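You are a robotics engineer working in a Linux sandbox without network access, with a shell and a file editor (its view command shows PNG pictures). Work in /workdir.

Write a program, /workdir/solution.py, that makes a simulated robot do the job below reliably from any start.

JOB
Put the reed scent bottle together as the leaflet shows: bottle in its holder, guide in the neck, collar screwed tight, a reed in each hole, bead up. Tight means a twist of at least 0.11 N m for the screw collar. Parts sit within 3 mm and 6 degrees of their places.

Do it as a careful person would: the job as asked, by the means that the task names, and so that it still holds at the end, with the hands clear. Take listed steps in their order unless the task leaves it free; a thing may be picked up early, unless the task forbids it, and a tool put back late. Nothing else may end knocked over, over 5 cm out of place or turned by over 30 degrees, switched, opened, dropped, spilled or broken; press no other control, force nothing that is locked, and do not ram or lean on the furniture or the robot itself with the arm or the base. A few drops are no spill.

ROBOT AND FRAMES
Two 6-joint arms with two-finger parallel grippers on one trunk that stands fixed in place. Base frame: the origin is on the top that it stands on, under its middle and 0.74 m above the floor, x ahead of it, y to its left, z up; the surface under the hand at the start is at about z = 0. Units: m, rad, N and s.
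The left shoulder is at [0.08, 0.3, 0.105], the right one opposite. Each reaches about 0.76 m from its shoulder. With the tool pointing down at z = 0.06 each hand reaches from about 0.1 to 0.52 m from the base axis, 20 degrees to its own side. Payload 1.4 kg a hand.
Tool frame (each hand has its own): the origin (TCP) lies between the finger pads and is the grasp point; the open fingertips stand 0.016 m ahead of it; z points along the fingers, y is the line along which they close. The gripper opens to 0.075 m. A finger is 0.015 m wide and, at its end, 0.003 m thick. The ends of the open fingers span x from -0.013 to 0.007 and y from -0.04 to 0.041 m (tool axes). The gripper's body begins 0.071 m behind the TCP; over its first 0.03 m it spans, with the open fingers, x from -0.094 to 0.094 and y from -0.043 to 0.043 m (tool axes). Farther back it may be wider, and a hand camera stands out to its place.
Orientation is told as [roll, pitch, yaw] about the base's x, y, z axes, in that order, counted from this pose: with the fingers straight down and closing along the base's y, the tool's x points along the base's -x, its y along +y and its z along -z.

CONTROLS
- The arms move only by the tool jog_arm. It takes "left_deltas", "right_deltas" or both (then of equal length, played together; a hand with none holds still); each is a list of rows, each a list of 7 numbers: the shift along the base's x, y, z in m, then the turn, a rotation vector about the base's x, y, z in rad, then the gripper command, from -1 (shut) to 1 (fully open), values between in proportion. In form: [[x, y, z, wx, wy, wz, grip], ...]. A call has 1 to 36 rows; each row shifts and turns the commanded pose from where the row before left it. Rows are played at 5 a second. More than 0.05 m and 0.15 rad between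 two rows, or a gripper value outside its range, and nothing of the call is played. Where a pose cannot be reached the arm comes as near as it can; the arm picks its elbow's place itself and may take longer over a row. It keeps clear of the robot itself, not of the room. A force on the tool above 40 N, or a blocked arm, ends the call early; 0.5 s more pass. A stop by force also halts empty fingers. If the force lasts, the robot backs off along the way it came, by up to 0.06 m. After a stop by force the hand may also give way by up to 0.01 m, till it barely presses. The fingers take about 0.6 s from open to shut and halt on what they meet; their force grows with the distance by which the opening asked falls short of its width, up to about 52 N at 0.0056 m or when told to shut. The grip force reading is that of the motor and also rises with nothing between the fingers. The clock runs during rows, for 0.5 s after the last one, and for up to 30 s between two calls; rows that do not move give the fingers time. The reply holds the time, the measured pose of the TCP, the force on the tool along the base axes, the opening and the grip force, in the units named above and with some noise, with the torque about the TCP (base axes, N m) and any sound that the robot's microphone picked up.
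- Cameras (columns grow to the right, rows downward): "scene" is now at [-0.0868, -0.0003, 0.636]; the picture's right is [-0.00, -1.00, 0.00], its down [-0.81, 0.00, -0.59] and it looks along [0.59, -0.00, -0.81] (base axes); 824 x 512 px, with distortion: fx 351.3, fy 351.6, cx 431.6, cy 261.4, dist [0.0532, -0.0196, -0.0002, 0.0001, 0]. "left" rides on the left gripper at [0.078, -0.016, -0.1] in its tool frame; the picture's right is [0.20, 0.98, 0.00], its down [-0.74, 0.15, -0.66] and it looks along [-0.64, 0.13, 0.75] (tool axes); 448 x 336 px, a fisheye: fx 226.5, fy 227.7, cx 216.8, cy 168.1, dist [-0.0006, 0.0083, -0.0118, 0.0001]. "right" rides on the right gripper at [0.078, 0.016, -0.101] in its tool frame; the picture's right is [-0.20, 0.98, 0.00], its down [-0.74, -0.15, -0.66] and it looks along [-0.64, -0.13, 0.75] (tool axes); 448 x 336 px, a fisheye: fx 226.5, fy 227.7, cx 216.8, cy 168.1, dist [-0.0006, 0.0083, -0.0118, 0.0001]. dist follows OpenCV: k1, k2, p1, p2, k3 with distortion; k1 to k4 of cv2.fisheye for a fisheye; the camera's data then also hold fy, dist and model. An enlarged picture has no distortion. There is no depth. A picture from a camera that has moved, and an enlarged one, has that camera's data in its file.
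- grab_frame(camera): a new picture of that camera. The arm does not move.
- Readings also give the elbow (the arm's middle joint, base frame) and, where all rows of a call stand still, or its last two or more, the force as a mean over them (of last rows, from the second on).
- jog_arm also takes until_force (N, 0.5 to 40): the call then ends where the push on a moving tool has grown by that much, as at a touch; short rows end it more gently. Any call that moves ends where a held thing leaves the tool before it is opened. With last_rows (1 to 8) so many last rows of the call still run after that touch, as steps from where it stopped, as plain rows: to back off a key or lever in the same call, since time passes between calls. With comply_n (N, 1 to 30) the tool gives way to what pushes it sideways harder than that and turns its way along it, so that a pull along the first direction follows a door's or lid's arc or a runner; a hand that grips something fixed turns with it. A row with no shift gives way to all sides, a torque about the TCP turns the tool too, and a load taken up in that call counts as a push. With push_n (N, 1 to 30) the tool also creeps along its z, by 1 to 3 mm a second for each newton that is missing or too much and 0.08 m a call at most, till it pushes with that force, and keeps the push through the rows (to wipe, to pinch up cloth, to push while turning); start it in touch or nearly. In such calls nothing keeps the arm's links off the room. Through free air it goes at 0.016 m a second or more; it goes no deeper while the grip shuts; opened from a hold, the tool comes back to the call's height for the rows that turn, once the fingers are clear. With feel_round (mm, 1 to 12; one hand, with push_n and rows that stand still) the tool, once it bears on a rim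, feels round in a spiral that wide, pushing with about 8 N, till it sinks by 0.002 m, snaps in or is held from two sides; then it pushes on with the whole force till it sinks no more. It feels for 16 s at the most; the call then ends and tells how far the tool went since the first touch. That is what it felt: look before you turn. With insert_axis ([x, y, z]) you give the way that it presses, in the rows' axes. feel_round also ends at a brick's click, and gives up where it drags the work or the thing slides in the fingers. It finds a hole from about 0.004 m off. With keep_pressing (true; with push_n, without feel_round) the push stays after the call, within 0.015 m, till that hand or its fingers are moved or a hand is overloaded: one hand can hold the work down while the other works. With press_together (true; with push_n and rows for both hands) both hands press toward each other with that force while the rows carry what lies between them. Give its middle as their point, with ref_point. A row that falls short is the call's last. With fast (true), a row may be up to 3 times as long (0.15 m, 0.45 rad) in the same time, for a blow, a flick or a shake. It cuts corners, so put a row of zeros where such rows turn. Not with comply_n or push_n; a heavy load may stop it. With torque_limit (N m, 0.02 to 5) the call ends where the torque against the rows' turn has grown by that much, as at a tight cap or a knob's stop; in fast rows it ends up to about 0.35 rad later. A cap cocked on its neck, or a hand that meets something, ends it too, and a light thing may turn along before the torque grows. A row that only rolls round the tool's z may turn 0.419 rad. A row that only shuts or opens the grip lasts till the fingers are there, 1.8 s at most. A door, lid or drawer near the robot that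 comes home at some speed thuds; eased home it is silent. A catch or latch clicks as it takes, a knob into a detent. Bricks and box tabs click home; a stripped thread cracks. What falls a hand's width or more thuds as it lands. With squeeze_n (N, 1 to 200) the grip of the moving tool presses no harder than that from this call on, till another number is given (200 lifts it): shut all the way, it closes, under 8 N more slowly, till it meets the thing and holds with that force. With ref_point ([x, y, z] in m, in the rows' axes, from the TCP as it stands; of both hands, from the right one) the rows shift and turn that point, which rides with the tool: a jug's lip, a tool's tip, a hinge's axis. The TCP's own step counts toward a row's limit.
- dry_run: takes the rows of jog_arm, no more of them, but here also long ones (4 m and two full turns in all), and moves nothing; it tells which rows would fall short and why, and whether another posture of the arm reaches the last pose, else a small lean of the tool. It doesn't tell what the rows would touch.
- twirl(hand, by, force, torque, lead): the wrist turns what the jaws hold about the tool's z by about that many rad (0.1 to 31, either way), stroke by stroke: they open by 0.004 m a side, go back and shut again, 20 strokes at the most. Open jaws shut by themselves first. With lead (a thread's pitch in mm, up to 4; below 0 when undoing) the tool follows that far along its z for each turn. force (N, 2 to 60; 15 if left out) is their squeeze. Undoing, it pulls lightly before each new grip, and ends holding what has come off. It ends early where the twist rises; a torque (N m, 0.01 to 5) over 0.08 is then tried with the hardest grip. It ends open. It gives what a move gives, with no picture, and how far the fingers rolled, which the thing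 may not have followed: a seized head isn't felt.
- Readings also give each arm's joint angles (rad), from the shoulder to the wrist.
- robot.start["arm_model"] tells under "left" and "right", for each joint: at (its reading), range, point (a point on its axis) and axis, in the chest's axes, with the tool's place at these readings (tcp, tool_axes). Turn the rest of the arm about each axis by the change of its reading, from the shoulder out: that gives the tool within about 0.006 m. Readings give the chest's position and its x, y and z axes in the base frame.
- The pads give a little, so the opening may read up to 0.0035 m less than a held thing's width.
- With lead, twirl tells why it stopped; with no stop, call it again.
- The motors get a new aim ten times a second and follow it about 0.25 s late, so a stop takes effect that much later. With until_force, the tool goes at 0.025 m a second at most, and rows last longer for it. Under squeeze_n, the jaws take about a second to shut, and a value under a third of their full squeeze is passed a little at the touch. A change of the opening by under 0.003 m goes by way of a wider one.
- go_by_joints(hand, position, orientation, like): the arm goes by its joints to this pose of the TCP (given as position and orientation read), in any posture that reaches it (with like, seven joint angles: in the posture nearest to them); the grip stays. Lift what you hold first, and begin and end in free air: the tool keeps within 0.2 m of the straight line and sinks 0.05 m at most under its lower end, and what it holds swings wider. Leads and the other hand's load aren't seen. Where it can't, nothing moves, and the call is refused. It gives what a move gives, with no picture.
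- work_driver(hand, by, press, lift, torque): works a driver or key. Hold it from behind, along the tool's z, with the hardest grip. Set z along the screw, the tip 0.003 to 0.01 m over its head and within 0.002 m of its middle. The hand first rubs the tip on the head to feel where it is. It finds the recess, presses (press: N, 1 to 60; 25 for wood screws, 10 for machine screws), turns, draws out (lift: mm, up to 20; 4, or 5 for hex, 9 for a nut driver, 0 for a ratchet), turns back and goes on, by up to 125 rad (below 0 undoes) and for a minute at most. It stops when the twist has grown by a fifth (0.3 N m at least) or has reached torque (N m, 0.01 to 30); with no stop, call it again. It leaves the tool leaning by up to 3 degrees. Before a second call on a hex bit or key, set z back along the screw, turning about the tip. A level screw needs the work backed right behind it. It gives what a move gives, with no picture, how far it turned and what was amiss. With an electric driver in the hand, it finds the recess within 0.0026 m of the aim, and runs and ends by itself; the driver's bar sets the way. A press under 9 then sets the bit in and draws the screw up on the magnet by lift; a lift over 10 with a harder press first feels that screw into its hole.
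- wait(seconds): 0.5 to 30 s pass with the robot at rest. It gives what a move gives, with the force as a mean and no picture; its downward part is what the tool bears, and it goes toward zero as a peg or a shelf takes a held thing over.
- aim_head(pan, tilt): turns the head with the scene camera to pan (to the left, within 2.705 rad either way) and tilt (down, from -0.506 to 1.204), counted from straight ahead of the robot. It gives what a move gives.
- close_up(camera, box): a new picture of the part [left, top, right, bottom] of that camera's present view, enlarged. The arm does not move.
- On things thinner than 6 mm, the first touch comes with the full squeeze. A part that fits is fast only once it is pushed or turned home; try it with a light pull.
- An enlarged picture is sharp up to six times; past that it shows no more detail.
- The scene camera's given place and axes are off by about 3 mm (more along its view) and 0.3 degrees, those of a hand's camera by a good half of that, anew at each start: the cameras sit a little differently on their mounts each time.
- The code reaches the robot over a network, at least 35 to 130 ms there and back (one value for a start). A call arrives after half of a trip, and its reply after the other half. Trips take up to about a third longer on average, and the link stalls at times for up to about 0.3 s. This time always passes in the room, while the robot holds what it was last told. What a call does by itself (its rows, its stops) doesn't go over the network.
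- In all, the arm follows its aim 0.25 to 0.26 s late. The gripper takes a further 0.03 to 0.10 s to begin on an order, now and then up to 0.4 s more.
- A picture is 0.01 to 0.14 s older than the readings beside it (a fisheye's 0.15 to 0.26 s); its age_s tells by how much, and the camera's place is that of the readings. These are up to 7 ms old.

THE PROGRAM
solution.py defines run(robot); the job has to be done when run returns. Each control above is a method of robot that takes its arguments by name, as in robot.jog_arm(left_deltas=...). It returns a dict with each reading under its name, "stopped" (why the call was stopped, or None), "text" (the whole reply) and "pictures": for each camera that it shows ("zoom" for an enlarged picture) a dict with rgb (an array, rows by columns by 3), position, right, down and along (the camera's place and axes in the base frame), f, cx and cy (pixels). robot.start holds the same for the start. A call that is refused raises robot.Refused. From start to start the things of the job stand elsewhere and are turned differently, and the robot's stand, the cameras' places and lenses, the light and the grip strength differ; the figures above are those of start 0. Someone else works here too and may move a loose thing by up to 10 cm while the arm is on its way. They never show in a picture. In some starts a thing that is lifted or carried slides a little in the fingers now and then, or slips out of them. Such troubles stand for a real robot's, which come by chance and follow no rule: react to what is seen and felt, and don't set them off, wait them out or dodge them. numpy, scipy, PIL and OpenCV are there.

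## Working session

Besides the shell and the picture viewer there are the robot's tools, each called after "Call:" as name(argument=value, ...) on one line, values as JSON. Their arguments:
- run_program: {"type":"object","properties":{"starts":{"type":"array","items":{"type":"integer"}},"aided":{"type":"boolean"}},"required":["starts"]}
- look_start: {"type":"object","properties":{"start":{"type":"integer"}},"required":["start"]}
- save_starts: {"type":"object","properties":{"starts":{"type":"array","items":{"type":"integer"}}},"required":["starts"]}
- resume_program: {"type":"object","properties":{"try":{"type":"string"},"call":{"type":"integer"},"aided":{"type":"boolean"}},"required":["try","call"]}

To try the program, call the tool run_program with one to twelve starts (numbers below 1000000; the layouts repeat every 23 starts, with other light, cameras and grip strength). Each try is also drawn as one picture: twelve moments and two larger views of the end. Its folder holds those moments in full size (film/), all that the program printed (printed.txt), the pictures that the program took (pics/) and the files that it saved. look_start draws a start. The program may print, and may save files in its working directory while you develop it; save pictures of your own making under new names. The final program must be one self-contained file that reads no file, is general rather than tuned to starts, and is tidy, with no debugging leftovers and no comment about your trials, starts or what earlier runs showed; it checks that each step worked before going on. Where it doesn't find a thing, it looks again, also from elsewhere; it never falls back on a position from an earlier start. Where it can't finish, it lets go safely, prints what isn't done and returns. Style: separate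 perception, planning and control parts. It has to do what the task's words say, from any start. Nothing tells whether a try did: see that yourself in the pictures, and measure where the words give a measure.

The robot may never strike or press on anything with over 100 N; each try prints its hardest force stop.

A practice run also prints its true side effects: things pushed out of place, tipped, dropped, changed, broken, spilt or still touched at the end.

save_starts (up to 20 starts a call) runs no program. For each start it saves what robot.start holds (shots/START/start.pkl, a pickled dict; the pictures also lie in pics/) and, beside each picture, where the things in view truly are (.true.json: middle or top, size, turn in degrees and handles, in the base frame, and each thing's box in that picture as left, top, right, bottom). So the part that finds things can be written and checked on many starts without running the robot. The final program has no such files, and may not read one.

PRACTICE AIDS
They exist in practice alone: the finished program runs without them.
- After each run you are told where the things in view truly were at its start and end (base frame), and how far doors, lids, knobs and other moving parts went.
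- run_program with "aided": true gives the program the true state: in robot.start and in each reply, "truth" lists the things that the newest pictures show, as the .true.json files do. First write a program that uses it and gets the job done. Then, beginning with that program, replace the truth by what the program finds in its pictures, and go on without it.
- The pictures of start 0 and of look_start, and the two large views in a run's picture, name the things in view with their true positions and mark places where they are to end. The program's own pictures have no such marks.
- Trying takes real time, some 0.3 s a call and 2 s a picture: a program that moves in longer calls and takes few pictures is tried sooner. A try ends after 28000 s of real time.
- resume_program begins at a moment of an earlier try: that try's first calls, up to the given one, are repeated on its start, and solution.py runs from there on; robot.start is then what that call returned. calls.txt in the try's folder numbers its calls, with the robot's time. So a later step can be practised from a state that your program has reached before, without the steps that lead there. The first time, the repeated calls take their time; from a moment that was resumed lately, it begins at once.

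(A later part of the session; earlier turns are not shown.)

View /tmp/m.png

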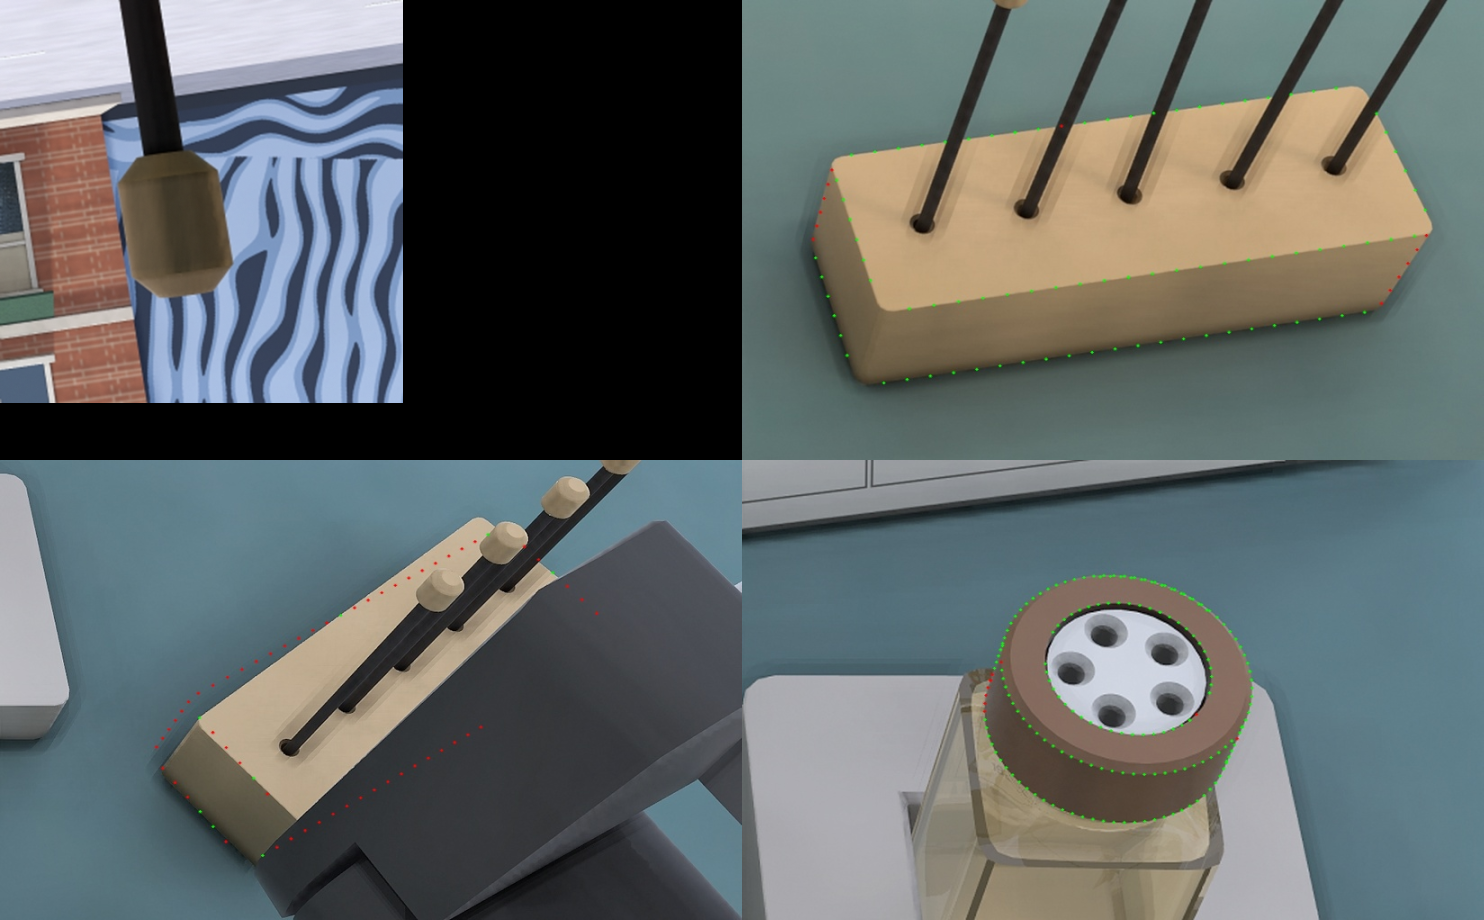

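```bash
cd /workdir; wc -l src/* dev/*.py | tail -40; cat src/a_geometry.py
```

```text
   234 src/a_geometry.py
   443 src/b_perception.py
   271 src/c_planning.py
   210 src/d_control.py
   510 src/e_job.py
     6 dev/build.py
   301 dev/e_job_old.py
    47 dev/kin.py
    35 dev/lib.py
    11 dev/m1.py
    22 dev/m2.py
    25 dev/m3.py
    12 dev/mont.py
    28 dev/shapefit.py
  1668 dev/sol.py
     9 dev/t1.py
    13 dev/t10.py
    13 dev/t11.py
    36 dev/t12.py
    12 dev/t13.py
    11 dev/t14.py
    10 dev/t15.py
    12 dev/t16.py
     6 dev/t17.py
     7 dev/t18.py
    40 dev/t19.py
    21 dev/t2.py
     7 dev/t20.py
    27 dev/t3.py
    33 dev/t4.py
    21 dev/t5.py
    18 dev/t6.py
    29 dev/t7.py
    15 dev/t8.py
    14 dev/t9.py
    89 dev/trailer.py
    58 dev/vis0.py
  4324 total
"""Puts a reed scent bottle together: bottle, guide, collar, then five reeds.

The arms' readings are a few millimetres and degrees off, so every part is
measured in pictures against a model of its shape, and each picture of a hand
camera also corrects the model of that arm.

Parts of this file: geometry and shapes, perception, planning, control, the job.
Lengths are in metres and angles in radians; poses are 4 x 4 matrices.
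"""
import heapq
import itertools
from dataclasses import dataclass, field

import cv2
import numpy as np
from scipy.spatial.distance import cdist
from scipy.spatial.transform import Rotation

# =============================================================================
# Geometry and shapes
# =============================================================================

X, Y, Z = np.eye(3)
DOWN = np.diag([-1.0, 1.0, -1.0])


class Trouble(Exception):
    """A step did not work out; the job may try it again."""


def rot(vector):
    return cv2.Rodrigues(np.asarray(vector, float).reshape(3))[0]


def rotvec(rotation):
    return Rotation.from_matrix(rotation).as_rotvec()


def pose(position=(0, 0, 0), rotation=np.eye(3)):
    matrix = np.eye(4)
    matrix[:3, :3], matrix[:3, 3] = rotation, position
    return matrix


def upright(position, yaw=0.0):
    return pose(position, rot(yaw * Z))


def inv(matrix):
    return pose(-matrix[:3, :3].T @ matrix[:3, 3], matrix[:3, :3].T)


def apply(matrix, points):
    return np.asarray(points) @ matrix[:3, :3].T + matrix[:3, 3]


def shifted(matrix, shift):
    return pose(shift) @ matrix


def twisted(matrix, twist, centre):
    """The pose turned about a point by twist[3:] and shifted by twist[:3]."""
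    turn = rot(twist[3:])
    return pose(centre + twist[:3] - turn @ centre, turn) @ matrix


def twist_between(start, end, centre):
    step = end @ inv(start)
    return np.r_[apply(step, centre) - centre, rotvec(step[:3, :3])]


def unit(vectors):
    return vectors / (np.linalg.norm(vectors, axis=-1, keepdims=True) + 1e-12)


def wrap(angle, period=2 * np.pi):
    return (angle + period / 2) % period - period / 2


def heading(angle):
    return np.array([np.cos(angle), np.sin(angle), 0.0])


def azimuth(vector):
    return np.arctan2(vector[1], vector[0])


def lean_of(matrix):
    return np.arccos(np.clip(matrix[2, 2], -1, 1))


def spread(across, up, lean, yaw):
    """Covariance of a twist, from its standard deviations."""
    return np.diag(np.square([across, across, up, lean, lean, yaw]))


@dataclass(frozen=True)
class Prism:
    """A rounded rectangle swept along z; a cylinder where it has no straight sides."""
    radius: float
    bottom: float
    top: float
    half_x: float = 0.0
    half_y: float = 0.0

    def distance(self, points):
        x = np.abs(points[..., 0]) - self.half_x
        y = np.abs(points[..., 1]) - self.half_y
        side = np.hypot(np.maximum(x, 0), np.maximum(y, 0)) - self.radius
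        ends = np.maximum(self.bottom - points[..., 2], points[..., 2] - self.top)
        return np.hypot(np.maximum(side, 0), np.maximum(ends, 0)) + np.minimum(np.maximum(side, ends), 0)


# How the inside of an edge differs from its outside, as weights on a view's
# channels: brightness, warmth, yellowness and the faint tint of the glass.
BRIGHTER = (1.0, 0, 0, 0)
DARKER = (-1.0, 0, 0, 0)
WARMER = (0, 2.0, 0, 0)
COOLER = (0, -2.0, 0, 0)
WOODEN = (0, 1.0, 1.0, 0)
PALE = (0.5, 1.0, 0, 0)
TINTED = (0, 0, 0, 2.0)


@dataclass(frozen=True)
class Ring:
    """A level edge; side tells which part of it shows: 'all', 'near' or 'far'."""
    radius: float
    z: float
    contrast: tuple
    side: str = 'all'
    half_x: float = 0.0
    half_y: float = 0.0
    centre: tuple = (0.0, 0.0)
    sunken: bool = False


@dataclass(frozen=True)
class Shape:
    """A thing's body, the contrast of each prism's outline and its other edges."""
    name: str
    prisms: tuple
    outlines: tuple
    rings: tuple = ()
    period: float = 0.0         # turn after which it looks the same; 0 for a round thing
    colour: tuple = (0, 0, 0)   # brightness, warmth and yellowness over the table's

    @property
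    def height(self):
        return max(prism.top for prism in self.prisms)

    @property
    def reach(self):
        return max(np.hypot(p.half_x, p.half_y) + p.radius for p in self.prisms)

    def distance(self, points):
        return np.min([prism.distance(points) for prism in self.prisms], axis=0)


@dataclass
class Thing:
    shape: Shape
    pose: np.ndarray = field(repr=False)

    @property
    def position(self):
        return self.pose[:3, 3]

    @property
    def middle(self):
        return apply(self.pose, self.shape.height / 2 * Z)

    @property
    def yaw(self):
        return azimuth(self.pose[:3, 0])

    @property
    def hull(self):
        return apply(self.pose, hull_points(self.shape))

    def distance(self, points):
        return self.shape.distance(apply(inv(self.pose), points))

    def moved(self, step):
        return Thing(self.shape, step @ self.pose)


def hull_points(shape):
    """Points round a shape's surface."""
    ways = np.array([heading(angle) for angle in np.arange(8) * np.pi / 4])
    return np.vstack([np.sign(ways.round(6)) * [p.half_x, p.half_y, 0] + p.radius * ways + z * Z for p in shape.prisms
                      for z in np.linspace(p.bottom, p.top, 2 + int((p.top - p.bottom) / 0.03))])


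REED_COUNT = 5
REED_PITCH = 0.034          # between the holes of the rack
REED_LENGTH = 0.161
BEAD_MIDDLE = 0.1533        # above the reed's tip
RACK_FLOOR = 0.008
SOCKET_FLOOR = 0.012
BOTTLE_FLOOR = 0.005
GUIDE_FLANGE = (0.0095, 0.012)
HOLES = np.array([0.01045 * heading(k * 2 * np.pi / REED_COUNT) + 0.022 * Z for k in range(REED_COUNT)])
LEAFLET_LEAN = 0.52

HOLDER = Shape(
    'holder', (Prism(0.008, 0.0026, 0.032, 0.052, 0.052),), (PALE,),
    (Ring(0.008, 0.032, BRIGHTER, 'near', 0.052, 0.052),
     Ring(0.003, 0.0302, DARKER, 'all', 0.0226, 0.0226, sunken=True)),
    np.pi / 2, (0.56, 0.31, 0.05))
BOTTLE = Shape(
    'bottle', (Prism(0.005, 0.0006, 0.0678, 0.020, 0.020), Prism(0.004, 0.0678, 0.071, 0.0175, 0.0175),
               Prism(0.0187, 0.071, 0.085), Prism(0.0177, 0.085, 0.088)), (TINTED, None, TINTED, TINTED),
    (), np.pi / 2, (0.08, 0.29, 0.24))
GUIDE = Shape(
    'guide', (Prism(0.0126, 0, 0.002), Prism(0.0146, 0.002, GUIDE_FLANGE[0]), Prism(0.0185, *GUIDE_FLANGE),
              Prism(0.0155, GUIDE_FLANGE[1], 0.022)), (None, None, PALE, None),
    (Ring(0.0155, 0.022, BRIGHTER),)
    + tuple(Ring(0.00427, 0.022, DARKER, centre=tuple(hole[:2])) for hole in HOLES)
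    + tuple(Ring(0.0026, 0.0204, DARKER, 'far', centre=tuple(hole[:2]), sunken=True) for hole in HOLES),
    2 * np.pi / REED_COUNT, (0.55, 0.28, 0.02))
COLLAR = Shape(
    'collar', (Prism(0.02445, 0.001, 0.0174), Prism(0.0229, 0.0174, 0.019)), (WARMER, WARMER),
    (Ring(0.02445, 0.0174, BRIGHTER, 'near'), Ring(0.0162, 0.019, DARKER, 'far'), Ring(0.0162, 0.019, COOLER, 'near')),
    0.0, (-0.25, 0.52, 0.22))
RACK = Shape(
    'rack', (Prism(0.005, 0, 0.044, 0.085, 0.025),), (WOODEN,),
    (Ring(0.005, 0.044, BRIGHTER, 'near', 0.085, 0.025),), np.pi, (0.25, 0.44, 0.30))
REED = Shape(
    'reed', (Prism(0.0022, 0, 0.1456), Prism(0.003, 0.1456, 0.148), Prism(0.0055, 0.148, 0.1585),
             Prism(0.003, 0.1585, REED_LENGTH)), (DARKER, None, WOODEN, WOODEN), (), 0.0, (0.3, 0.44, 0.30))
LEAFLET = Shape('leaflet', (Prism(0.002, 0, 0.303, 0.0, 0.208),), (WARMER,), (), 2 * np.pi, (0.5, 0.31, 0.07))
```

```bash
cd /workdir; cat src/b_perception.py
```

```text
# =============================================================================
# Perception
# =============================================================================

class View:
    """A picture with its camera; colours are counted from those of the table."""

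    def __init__(self, picture, table=None):
        self.rgb = np.asarray(picture['rgb'])
        self.size = np.array(self.rgb.shape[1::-1])
        left, _, right = np.linalg.svd(np.c_[picture['right'], picture['down'], picture['along']])
        self.pose = pose(picture['position'], left @ right)
        self.focal = np.array([picture['f'], picture.get('fy', picture['f'])])
        self.centre = np.array([picture['cx'], picture['cy']]) - 0.5
        self.dist = np.array(picture.get('dist', np.zeros(5)), float)
        self.fisheye = picture.get('model') == 'fisheye'
        self.hidden = np.zeros(self.rgb.shape[:2], np.uint8)
        self._gradients = {}

        self.smooth = (cv2.GaussianBlur(self.rgb.astype(np.float32), (0, 0), 0.6) + 6) / 255
        red, green, blue = np.log(self.smooth).transpose(2, 0, 1)
        colours = np.dstack([np.log(255 * self.smooth.mean(2)), red - green, green - blue])
        self.table = self._table_colour(colours) if table is None else table
        colours -= self.table
        colours[..., 1:] = cv2.GaussianBlur(colours[..., 1:], (0, 0), 0.7)
        self.channels = np.dstack([colours, np.clip(colours[..., 1:], 0.0, 0.13).sum(2)])

    @staticmethod
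    def _table_colour(colours):
        flat = colours[::3, ::3].reshape(-1, 3)
        flat = flat[flat[:, 0] > np.percentile(flat[:, 0], 20)]
        return np.median(flat[flat[:, 1] < np.percentile(flat[:, 1], 5) + 0.08], axis=0)

    @property
    def eye(self):
        return self.pose[:3, 3]

    def project(self, points):
        local, k = apply(inv(self.pose), points), self.dist
        across = np.linalg.norm(local[..., :2], axis=-1, keepdims=True) + 1e-12
        if self.fisheye:
            r = np.arctan2(across, local[..., 2:])
            r = r * np.polyval([k[3], k[2], k[1], k[0], 1], r * r)
        else:
            r = across / np.maximum(local[..., 2:], 1e-3)
            r = r * np.polyval([k[1], k[0], 1], np.minimum(r * r, 2.5))
        return local[..., :2] / across * r * self.focal + self.centre

    def rays(self, pixels):
        matrix = np.array([[self.focal[0], 0, self.centre[0]], [0, self.focal[1], self.centre[1]], [0, 0, 1]])
        undistort = cv2.fisheye.undistortPoints if self.fisheye else cv2.undistortPoints
        flat = undistort(np.asarray(pixels, float).reshape(-1, 1, 2), matrix, self.dist).reshape(-1, 2)
        return unit(np.c_[flat, np.ones(len(flat))] @ self.pose[:3, :3].T)

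    def at_height(self, pixels, z):
        rays = self.rays(pixels)
        return self.eye + rays * (z - self.eye[2]) / np.minimum(rays[:, 2:], -1e-3)

    def slopes(self, points):
        """Pixels moved per metre along each base axis, as an n x 2 x 3 array."""
        return np.stack([self.project(points + 1e-5 * axis) - self.project(points) for axis in (X, Y, Z)], -1) / 1e-5

    def scale(self, point):
        return np.sqrt(np.prod(np.linalg.svd(self.slopes(point), compute_uv=False)))

    def sample(self, pixels, raw=False):
        grid = np.float32(pixels).reshape(len(pixels), -1, 2)
        values = cv2.remap(self.smooth if raw else self.channels, grid[..., 0], grid[..., 1], cv2.INTER_CUBIC,
                           borderMode=cv2.BORDER_REPLICATE)
        return values.reshape(*pixels.shape[:-1], -1)

    def gradient(self, contrast, cell):
        """The slopes along columns and rows of a mix of the channels, shrunk to cells of some pixels."""
        if (contrast, cell) not in self._gradients:
            columns, rows = self.size // cell
            mix = self.channels[:rows * cell, :columns * cell] @ np.float32(contrast)
            mix = cv2.GaussianBlur(cv2.resize(mix, (columns, rows), interpolation=cv2.INTER_AREA), (0, 0), 0.8)
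            self._gradients[contrast, cell] = np.array(np.gradient(mix)[::-1])
        return self._gradients[contrast, cell]

    def hide(self, parts):
        """Marks where the picture shows the robot, given as convex groups of balls."""
        ways = np.array([[np.cos(angle), np.sin(angle)] for angle in np.arange(10) * np.pi / 5])
        for balls in parts:
            sights = balls[:, :3] - self.eye
            balls = balls[sights @ self.pose[:3, 2] > np.maximum(balls[:, 3], 0.3 * np.linalg.norm(sights, axis=1))]
            if len(balls):
                sights = unit(balls[:, :3] - self.eye)
                right = unit(np.cross(self.pose[:3, 1], sights))
                around = np.einsum('wa,abk->bwk', ways, np.array([right, np.cross(sights, right)]))
                outline = self.project(balls[:, None, :3] + (balls[:, None, 3:] + 0.0005) * around).reshape(-1, 2)
                cv2.fillConvexPoly(self.hidden, cv2.convexHull(np.int32(outline.clip(-9000, 9000))), 1)
        return self

    def shows(self, points, others=()):
        """Which points lie in the picture, hidden neither by the robot nor by other things."""
        pixels = self.project(points)
        shown = np.all((pixels > 3) & (pixels < self.size - 4), axis=1)
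        shown[shown] = self.hidden[tuple(np.int32(pixels[shown].round()).T[::-1])] == 0
        ways = unit(self.eye - points)
        for other in others:
            size = np.hypot(other.shape.reach, other.shape.height / 2)
            along = ((other.middle - points) * ways).sum(1)
            near = shown & (np.linalg.norm(points + along[:, None] * ways - other.middle, axis=1) < size)
            depths = np.maximum(along[near, None] + np.arange(-size, size, 0.002), 0.003)
            shown[near] = other.distance(points[near, None] + depths[..., None] * ways[near, None]).min(1) > 0.0007
        return shown


@dataclass
class Edges:
    """Points on edges, in their thing's frame, with the way along and out of each."""
    points: np.ndarray
    along: np.ndarray
    outward: np.ndarray
    contrast: np.ndarray

    def __getitem__(self, keep):
        return Edges(self.points[keep], self.along[keep], self.outward[keep], self.contrast[keep])

    @staticmethod
    def of(points, along, outward, contrast):
        return Edges(points, *(np.broadcast_to(part, (len(points), np.shape(part)[-1]))
                               for part in (along, outward, contrast)))

    @staticmethod
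    def joined(parts):
        return Edges(*(np.vstack(column) for column in zip(*(vars(part).values() for part in parts))))

    def moved(self, matrix):
        turn = matrix[:3, :3].T
        return Edges(apply(matrix, self.points), self.along @ turn, self.outward @ turn, self.contrast)


def ring_edges(ring, step):
    if ring.half_x == ring.half_y == 0:
        angles = np.linspace(0, 2 * np.pi, max(12, int(2 * np.pi * ring.radius / step)), endpoint=False)
        outward = np.array([heading(angle) for angle in angles])
        points = ring.radius * outward
    else:
        sides = [(normal, normal * (depth + ring.radius) + np.cross(Z, normal) * offset)
                 for normal, depth, half in ((X, ring.half_x, ring.half_y), (-X, ring.half_x, ring.half_y),
                                             (Y, ring.half_y, ring.half_x), (-Y, ring.half_y, ring.half_x))
                 for offset in np.arange(step / 2 - half, half, step)]
        outward, points = np.array(sides).transpose(1, 0, 2)
    return Edges.of(points + [*ring.centre, ring.z], np.cross(Z, outward), outward, ring.contrast)


def side_edges(prism, contrast, eye, step):
    """The two upright lines along which a prism's side turns away from the eye."""
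    lines = []
    for turn in (1, -1):
        corners = np.array([[i * prism.half_x, j * prism.half_y, 0] for i in (1, -1) for j in (1, -1)])
        ways = (eye - corners) * [1, 1, 0]
        offsets = np.arccos(np.clip(prism.radius / np.linalg.norm(ways, axis=1), 0, 1))
        normals = np.array([heading(azimuth(way) + turn * offset) for way, offset in zip(ways, offsets)])
        k = np.argmax((corners * normals).sum(1))
        heights = np.arange(prism.bottom + min(step, 0.002), prism.top - 0.001, step)
        lines.append(Edges.of(corners[k] + prism.radius * normals[k] + heights[:, None] * Z, Z, normals[k], contrast))
    return lines


def shape_edges(shape, eye):
    """The edges of a shape that show from a point given in its frame."""
    step = np.clip(shape.reach / 12, 0.0016, 0.012)
    depths = np.geomspace(0.0004, 2 * shape.reach + shape.height, 36)

    def is_free(points, both_ways):
        steps = np.r_[-depths, 0, depths] if both_ways else depths
        return shape.distance(points[:, None] + steps[:, None] * unit(eye - points)[:, None]).min(1) > 0

    found = []
    for prism, contrast in zip(shape.prisms, shape.outlines):
        if contrast is None:
            continue
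        rims = [ring_edges(Ring(prism.radius, z, contrast, 'all', prism.half_x, prism.half_y), step)
                for z in (prism.bottom, prism.top)]
        edges = Edges.joined(rims + side_edges(prism, contrast, eye, step))
        across = unit(np.cross(edges.along, eye - edges.points))
        ahead, behind = (is_free(edges.points + sign * 0.00025 * across, True) for sign in (1, -1))
        edges.outward = np.where(ahead[:, None], across, -across)
        found.append(edges[ahead != behind])
    for ring in shape.rings:
        edges = ring_edges(ring, step)
        way = unit(eye - edges.points)
        facing = (edges.outward * way).sum(1)
        keep = {'all': facing < 2, 'near': facing > 0.15, 'far': facing < -0.05}[ring.side] & (way[:, 2] > 0.2)
        keep &= facing < way[:, 2] if ring.sunken else is_free(edges.points + 0.0003 * (edges.outward + Z), False)
        found.append(edges[keep])
    return Edges.joined(found)


def edges_in_view(view, things, others=()):
    """The edges of some things that a view should show, in the base frame."""
    parts = []
    for thing in things:
        edges = shape_edges(thing.shape, apply(inv(thing.pose), view.eye)).moved(thing.pose)
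        hiding = [other for other in (*things, *others) if other is not thing]
        parts.append(edges[view.shows(edges.points, hiding)])
    return Edges.joined(parts)


def inward_normals(view, edges):
    slopes = view.slopes(edges.points)
    normals = unit(np.einsum('nij,nj->ni', slopes, edges.along))[:, ::-1] * [1, -1]
    return normals * -np.sign(np.einsum('nij,nj,ni->n', slopes, edges.outward, normals))[:, None]


def best_shift(view, edges, covariance):
    """The shift in the picture, likely under a 2 x 2 covariance, at which the edges match best.

    Gives it with its score and with the size in pixels of the cells that were searched.
    """
    stride = max(1, len(edges.points) // 130)
    edges = edges[::stride]
    pixels, normals = view.project(edges.points), inward_normals(view, edges)
    cell = int(np.clip(np.ptp(pixels, axis=0).max() / 70, 1, 4))
    span = int(min(3.3 * np.sqrt(np.linalg.eigvalsh(covariance).max()) / cell, 70)) + 2
    slopes = {}
    score = np.zeros((2 * span + 1, 2 * span + 1), np.float32)
    for (u, v), normal, contrast in zip(np.int32((pixels + 0.5) // cell), np.float32(normals), map(tuple, edges.contrast)):
        if contrast not in slopes:
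            slopes[contrast] = np.pad(view.gradient(contrast, cell), ((0, 0), (span, span + 1), (span, span + 1)))
        if 0 <= u <= view.size[0] // cell and 0 <= v <= view.size[1] // cell:
            gu, gv = slopes[contrast][:, v:v + 2 * span + 1, u:u + 2 * span + 1]
            across, along = normal[0] * gu + normal[1] * gv, normal[1] * gu - normal[0] * gv
            score += np.clip(across - 0.7 * np.abs(along), 0, 0.06)
    score /= 0.06 * len(pixels)
    shifts = cell * np.dstack(np.meshgrid(*[np.arange(-span, span + 1)] * 2))
    score -= 0.008 * ((shifts @ np.linalg.inv(covariance + cell ** 2 * np.eye(2))) * shifts).sum(2)
    return shifts.reshape(-1, 2)[score.argmax()], score.max(), cell


def nearest_edges(view, edges, width, raw=False):
    """For each edge point: its inward normal, and the offset and strength of the step found along it.

    A raw step is any change of the pixel values; it tells less about the thing, but places the edge without bias.
    """
    pixels, normals = view.project(edges.points), inward_normals(view, edges)
    offsets = np.arange(-width - 2, width + 2.01, 0.5)
    sideways = np.array([-1.0, 0, 1])[:, None] * (normals[:, ::-1] * [1, -1])[:, None, None]
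    profile = view.sample(pixels[:, None, None] + offsets[:, None, None] * normals[:, None, None] + sideways, raw).mean(2)
    steps, offsets = profile[:, 5:] - profile[:, :-5], offsets[:-5] + 1.25
    steps = 1.5 * np.linalg.norm(steps, axis=2) if raw else np.einsum('ntc,nc->nt', steps, edges.contrast)
    inner = steps[:, 1:-1]
    peaks = np.where((inner >= steps[:, :-2]) & (inner >= steps[:, 2:]), np.maximum(inner, 0), 0)
    k = np.argmax(np.sqrt(peaks) * np.exp(-0.5 * (offsets[1:-1] / width) ** 2), axis=1)
    rows = np.arange(len(k))
    before, peak, after = steps[rows, k], steps[rows, k + 1], steps[rows, k + 2]
    fine = np.clip(0.5 * (before - after) / np.minimum(before - 2 * peak + after, -1e-9), -1, 1)
    return normals, offsets[k + 1] + 0.5 * fine, peaks[rows, k]


@dataclass
class Fit:
    """How things have to be moved, as a twist about a centre, to match the pictures."""
    twist: np.ndarray
    centre: np.ndarray
    covariance: np.ndarray
    found: int          # edge points that matched
    quality: float      # their share of those that should show

    def moved(self, matrix):
        return twisted(matrix, self.twist, self.centre)


FEWEST_EDGES = 12
FAINTEST_EDGE = 0.035
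NO_FIT = Fit(np.zeros(6), np.zeros(3), np.eye(6), 0, 0.0)


def twist_slopes(view, points, centre):
    """Pixels moved per unit of a twist about a centre, as an n x 2 x 6 array."""
    slopes = view.slopes(points)
    return np.concatenate([slopes, np.cross((points - centre)[:, None], slopes)], axis=2)


def edge_noise(view, point):
    return np.hypot(0.25, 0.0001 * view.scale(point))


def matches(view, edges):
    """Which edge points have a step of the right kind close by."""
    tolerance = 3.3 * edge_noise(view, edges.points.mean(0))
    _, offsets, strengths = nearest_edges(view, edges, np.ceil(tolerance) + 1)
    return (strengths > FAINTEST_EDGE) & (np.abs(offsets) < tolerance)


def fit_edges(views, edges_of, centre, prior, search=True):
    """Moves a rigid set of edges onto those of the pictures.

    edges_of(view, step) gives the edges that show after a rigid step.
    """
    twist, cell = np.zeros(6), 1
    step_of = lambda: twisted(np.eye(4), twist, centre)
    if search:
        rows, shifts = [], []
        for view in views:
            edges = edges_of(view, step_of())
            if len(edges.points) < FEWEST_EDGES:
                return NO_FIT
            rows.append(twist_slopes(view, edges.points, centre).mean(0))
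            shift, _, cell = best_shift(view, edges, rows[-1] @ prior @ rows[-1].T)
            shifts.append(shift)
        rows, shifts = np.vstack(rows), np.concatenate(shifts)
        twist = prior @ rows.T @ np.linalg.solve(rows @ prior @ rows.T + 0.25 * np.eye(len(rows)), shifts)

    firmness = np.linalg.inv(prior)
    for stage, width in enumerate((2.5 * cell + 1, 2.5 * cell + 1, 1.5 * cell + 1, cell + 1.5, 2.5, 2.0, 2.0)):
        if stage in (0, 2, 4):
            shown = [edges_of(view, step_of()).moved(inv(step_of())) for view in views]
            if min(len(edges.points) for edges in shown) < FEWEST_EDGES:
                return NO_FIT
        rows, offsets, found, noise = [], [], [], []
        for view, edges in zip(views, shown):
            edges = edges.moved(step_of())
            normals, offset, strength = nearest_edges(view, edges, width, raw=stage > 3)
            rows.append(np.einsum('ni,nij->nj', normals, twist_slopes(view, edges.points, centre + twist[:3])))
            offsets.append(offset)
            found.append(strength > FAINTEST_EDGE)
            noise.append(np.full(len(offset), edge_noise(view, centre)))
        rows, offsets, found, noise = map(np.concatenate, (rows, offsets, found, noise))
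        change, tolerance = np.zeros(6), np.maximum(2 * noise, 0.35 * width)
        for _ in range(6):
            misses = offsets - rows @ change
            weights = found / (1 + (misses / tolerance) ** 2) ** 2 / (2.5 * noise) ** 2
            information = rows.T @ (weights[:, None] * rows)
            change = np.linalg.solve(information + firmness, rows.T @ (weights * offsets) - firmness @ twist)
        twist = twist + change
    found = np.concatenate([matches(view, edges.moved(step_of())) for view, edges in zip(views, shown)])
    return Fit(twist, centre, np.linalg.inv(information + firmness), found.sum(), found.mean())


def fit_things(views, things, prior, others=(), search=True):
    """Fits things that are fixed to each other; the twist is about the first one's middle."""
    def edges_of(view, step):
        return edges_in_view(view, [Thing(thing.shape, step @ thing.pose) for thing in things], others)
    return fit_edges(views, edges_of, things[0].middle, prior, search)


def fit_any_yaw(view, thing, prior, others=()):
    """Fits a thing of unknown yaw. Gives it as found, and the fit."""
    slopes = twist_slopes(view, thing.middle[None], thing.middle)[0]
    tries = []
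    for yaw in np.linspace(0, thing.shape.period, max(1, int(thing.shape.period / 0.13)), endpoint=False):
        turned = Thing(thing.shape, thing.pose @ upright(np.zeros(3), yaw))
        edges = edges_in_view(view, [turned], others)
        if len(edges.points) >= FEWEST_EDGES:
            tries.append((best_shift(view, edges, slopes @ prior @ slopes.T)[1], yaw, turned))
    fits = [(turned, fit_things([view], [turned], prior, others)) for _, _, turned in sorted(tries)[-2:]]
    turned, fit = max(fits, key=lambda pair: pair[1].found, default=(thing, NO_FIT))
    return Thing(thing.shape, fit.moved(turned.pose)), fit


def likeness(view, colour):
    """How much each pixel has a colour, from 0 to 1."""
    return np.exp(-0.5 * np.square((view.channels[..., :3] - colour) / [0.35, 0.06, 0.07]).sum(2))


def candidates(view, shape, leaflet, count=4):
    """Places where a blob of a thing's colour and size stands out from the table, the likeliest first."""
    cell = 0.003
    grid = np.dstack([*np.meshgrid(np.arange(-0.08, 0.66, cell), np.arange(-0.62, 0.62, cell), indexing='ij')])
    grid = np.dstack([grid, np.full(grid.shape[:2], 0.7 * shape.height)])
    pixels = np.float32(view.project(grid))
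    blocked = view.hidden.copy()
    if leaflet is not None:
        outline = view.project(apply(leaflet.pose, hull_points(LEAFLET)))
        cv2.fillConvexPoly(blocked, cv2.convexHull(np.int32(outline)), 1)
    like, table = (cv2.remap(np.float32(image), pixels[..., 0], pixels[..., 1], cv2.INTER_LINEAR) for image in (
        likeness(view, shape.colour) * (blocked == 0), np.abs(view.channels[..., 1]) < 0.1))
    size = max(shape.reach, shape.height / 2) / cell
    inner, outer = (cv2.GaussianBlur(like, (0, 0), factor * size) for factor in (0.5, 1.3))
    score = (inner - outer) * (0.15 + cv2.GaussianBlur(table, (0, 0), 1.3 * size))
    places = []
    for _ in range(count):
        i, j = np.unravel_index(score.argmax(), score.shape)
        if score[i, j] < 0.015:
            break
        places.append(grid[i, j] * [1, 1, 0])
        cv2.circle(score, (int(j), int(i)), int(1.5 * size), 0, -1)
    return places


def sightings(view, shape, leaflet, others):
    """Where a view may show a thing standing on the table, the best match first."""
    found = []
    for place in candidates(view, shape, leaflet):
        thing, fit = fit_any_yaw(view, Thing(shape, upright(place)), spread(0.3 * shape.reach, 0.0005, 0.003, 0.1), others)
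        whole = len(shape_edges(shape, apply(inv(thing.pose), view.eye)).points)
        if fit.quality > 0.4 and all(other.distance(thing.middle) > 0.005 for other in others):
            found.append((fit.found / whole, thing))
            if found[-1][0] > 0.6:
                break
    return [thing for share, thing in sorted(found, key=lambda pair: -pair[0]) if share > 0.25]


def finger_edges(opening):
    """Straight stretches of the fingers' outline as their own camera sees it, in the tool's frame."""
    stretches = (((0.0063, 0.0028, 0.0135), (0.0073, 0.0051, -0.004), Y, 9),
                 ((0.0073, 0.0065, -0.012), (0.0083, 0.0127, -0.030), Y, 7),
                 ((-0.0140, 0, 0.004), (-0.0252, 0, -0.012), -Y, 9),
                 ((0.0055, 0.0005, 0.016), (0.0055, 0.0015, 0.016), Z, 2))
    parts = []
    for mirror, (start, end, outward, count) in itertools.product(([1, 1, 1], [1, -1, 1]), stretches):
        points = (np.linspace(start, end, count) + opening / 2 * Y) * mirror
        parts.append(Edges.of(points, unit(points[-1] - points[0]), outward * mirror, DARKER))
    return Edges.joined(parts)


def find_leaflet(view):
    """The leaning board whose foot and lower sides stand out best from the table, or None."""
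    half = LEAFLET.prisms[0].half_y
    foot = np.linspace(-half, half, 24)[:, None] * Y
    sides = [sign * half * Y + np.linspace(0.01, 0.11, 6)[:, None] * Z for sign in (1, -1)]
    inward = np.vstack([np.tile(way, (count, 1)) for way, count in ((Z, 24), (-Y, 6), (Y, 6))])
    outline = np.vstack([foot, *sides])
    places = np.array([[x, y, 0] for x in np.arange(0.25, 0.68, 0.006) for y in np.arange(-0.45, 0.45, 0.012)])
    best = 0.4, None
    for yaw in np.arange(-0.6, 0.61, 0.04):
        turn = rot(yaw * Z) @ rot(LEAFLET_LEAN * Y)
        inside, outside = (view.sample(view.project(places[:, None] + (outline + depth * inward) @ turn.T))
                           for depth in (0.008, -0.014))
        score = np.mean((inside[..., 1] > 0.2) & (inside[..., 0] > 0.1) & (outside[..., 1] < 0.13), axis=1)
        if score.max() > best[0]:
            best = score.max(), Thing(LEAFLET, pose(places[score.argmax()], turn))
    return best[1]


def reeds_in_rack(view, rack, others=()):
    """The reeds that stand in the rack, each leaning as its bead shows."""
    slots = [Thing(REED, upright(apply(rack.pose, [(k - (REED_COUNT - 1) / 2) * REED_PITCH, 0, RACK_FLOOR])))
             for k in range(REED_COUNT)]
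    reeds = []
    for reed in slots:
        def edges_of(view, step):
            return edges_in_view(view, [Thing(REED, step @ reed.pose)], [rack, *others])
        fit = fit_edges([view], edges_of, reed.position + 0.025 * Z, spread(0.0008, 0.001, 0.022, 1e-4))
        if fit.quality > 0.45:
            reeds.append(Thing(REED, fit.moved(reed.pose)))
    return reeds
```

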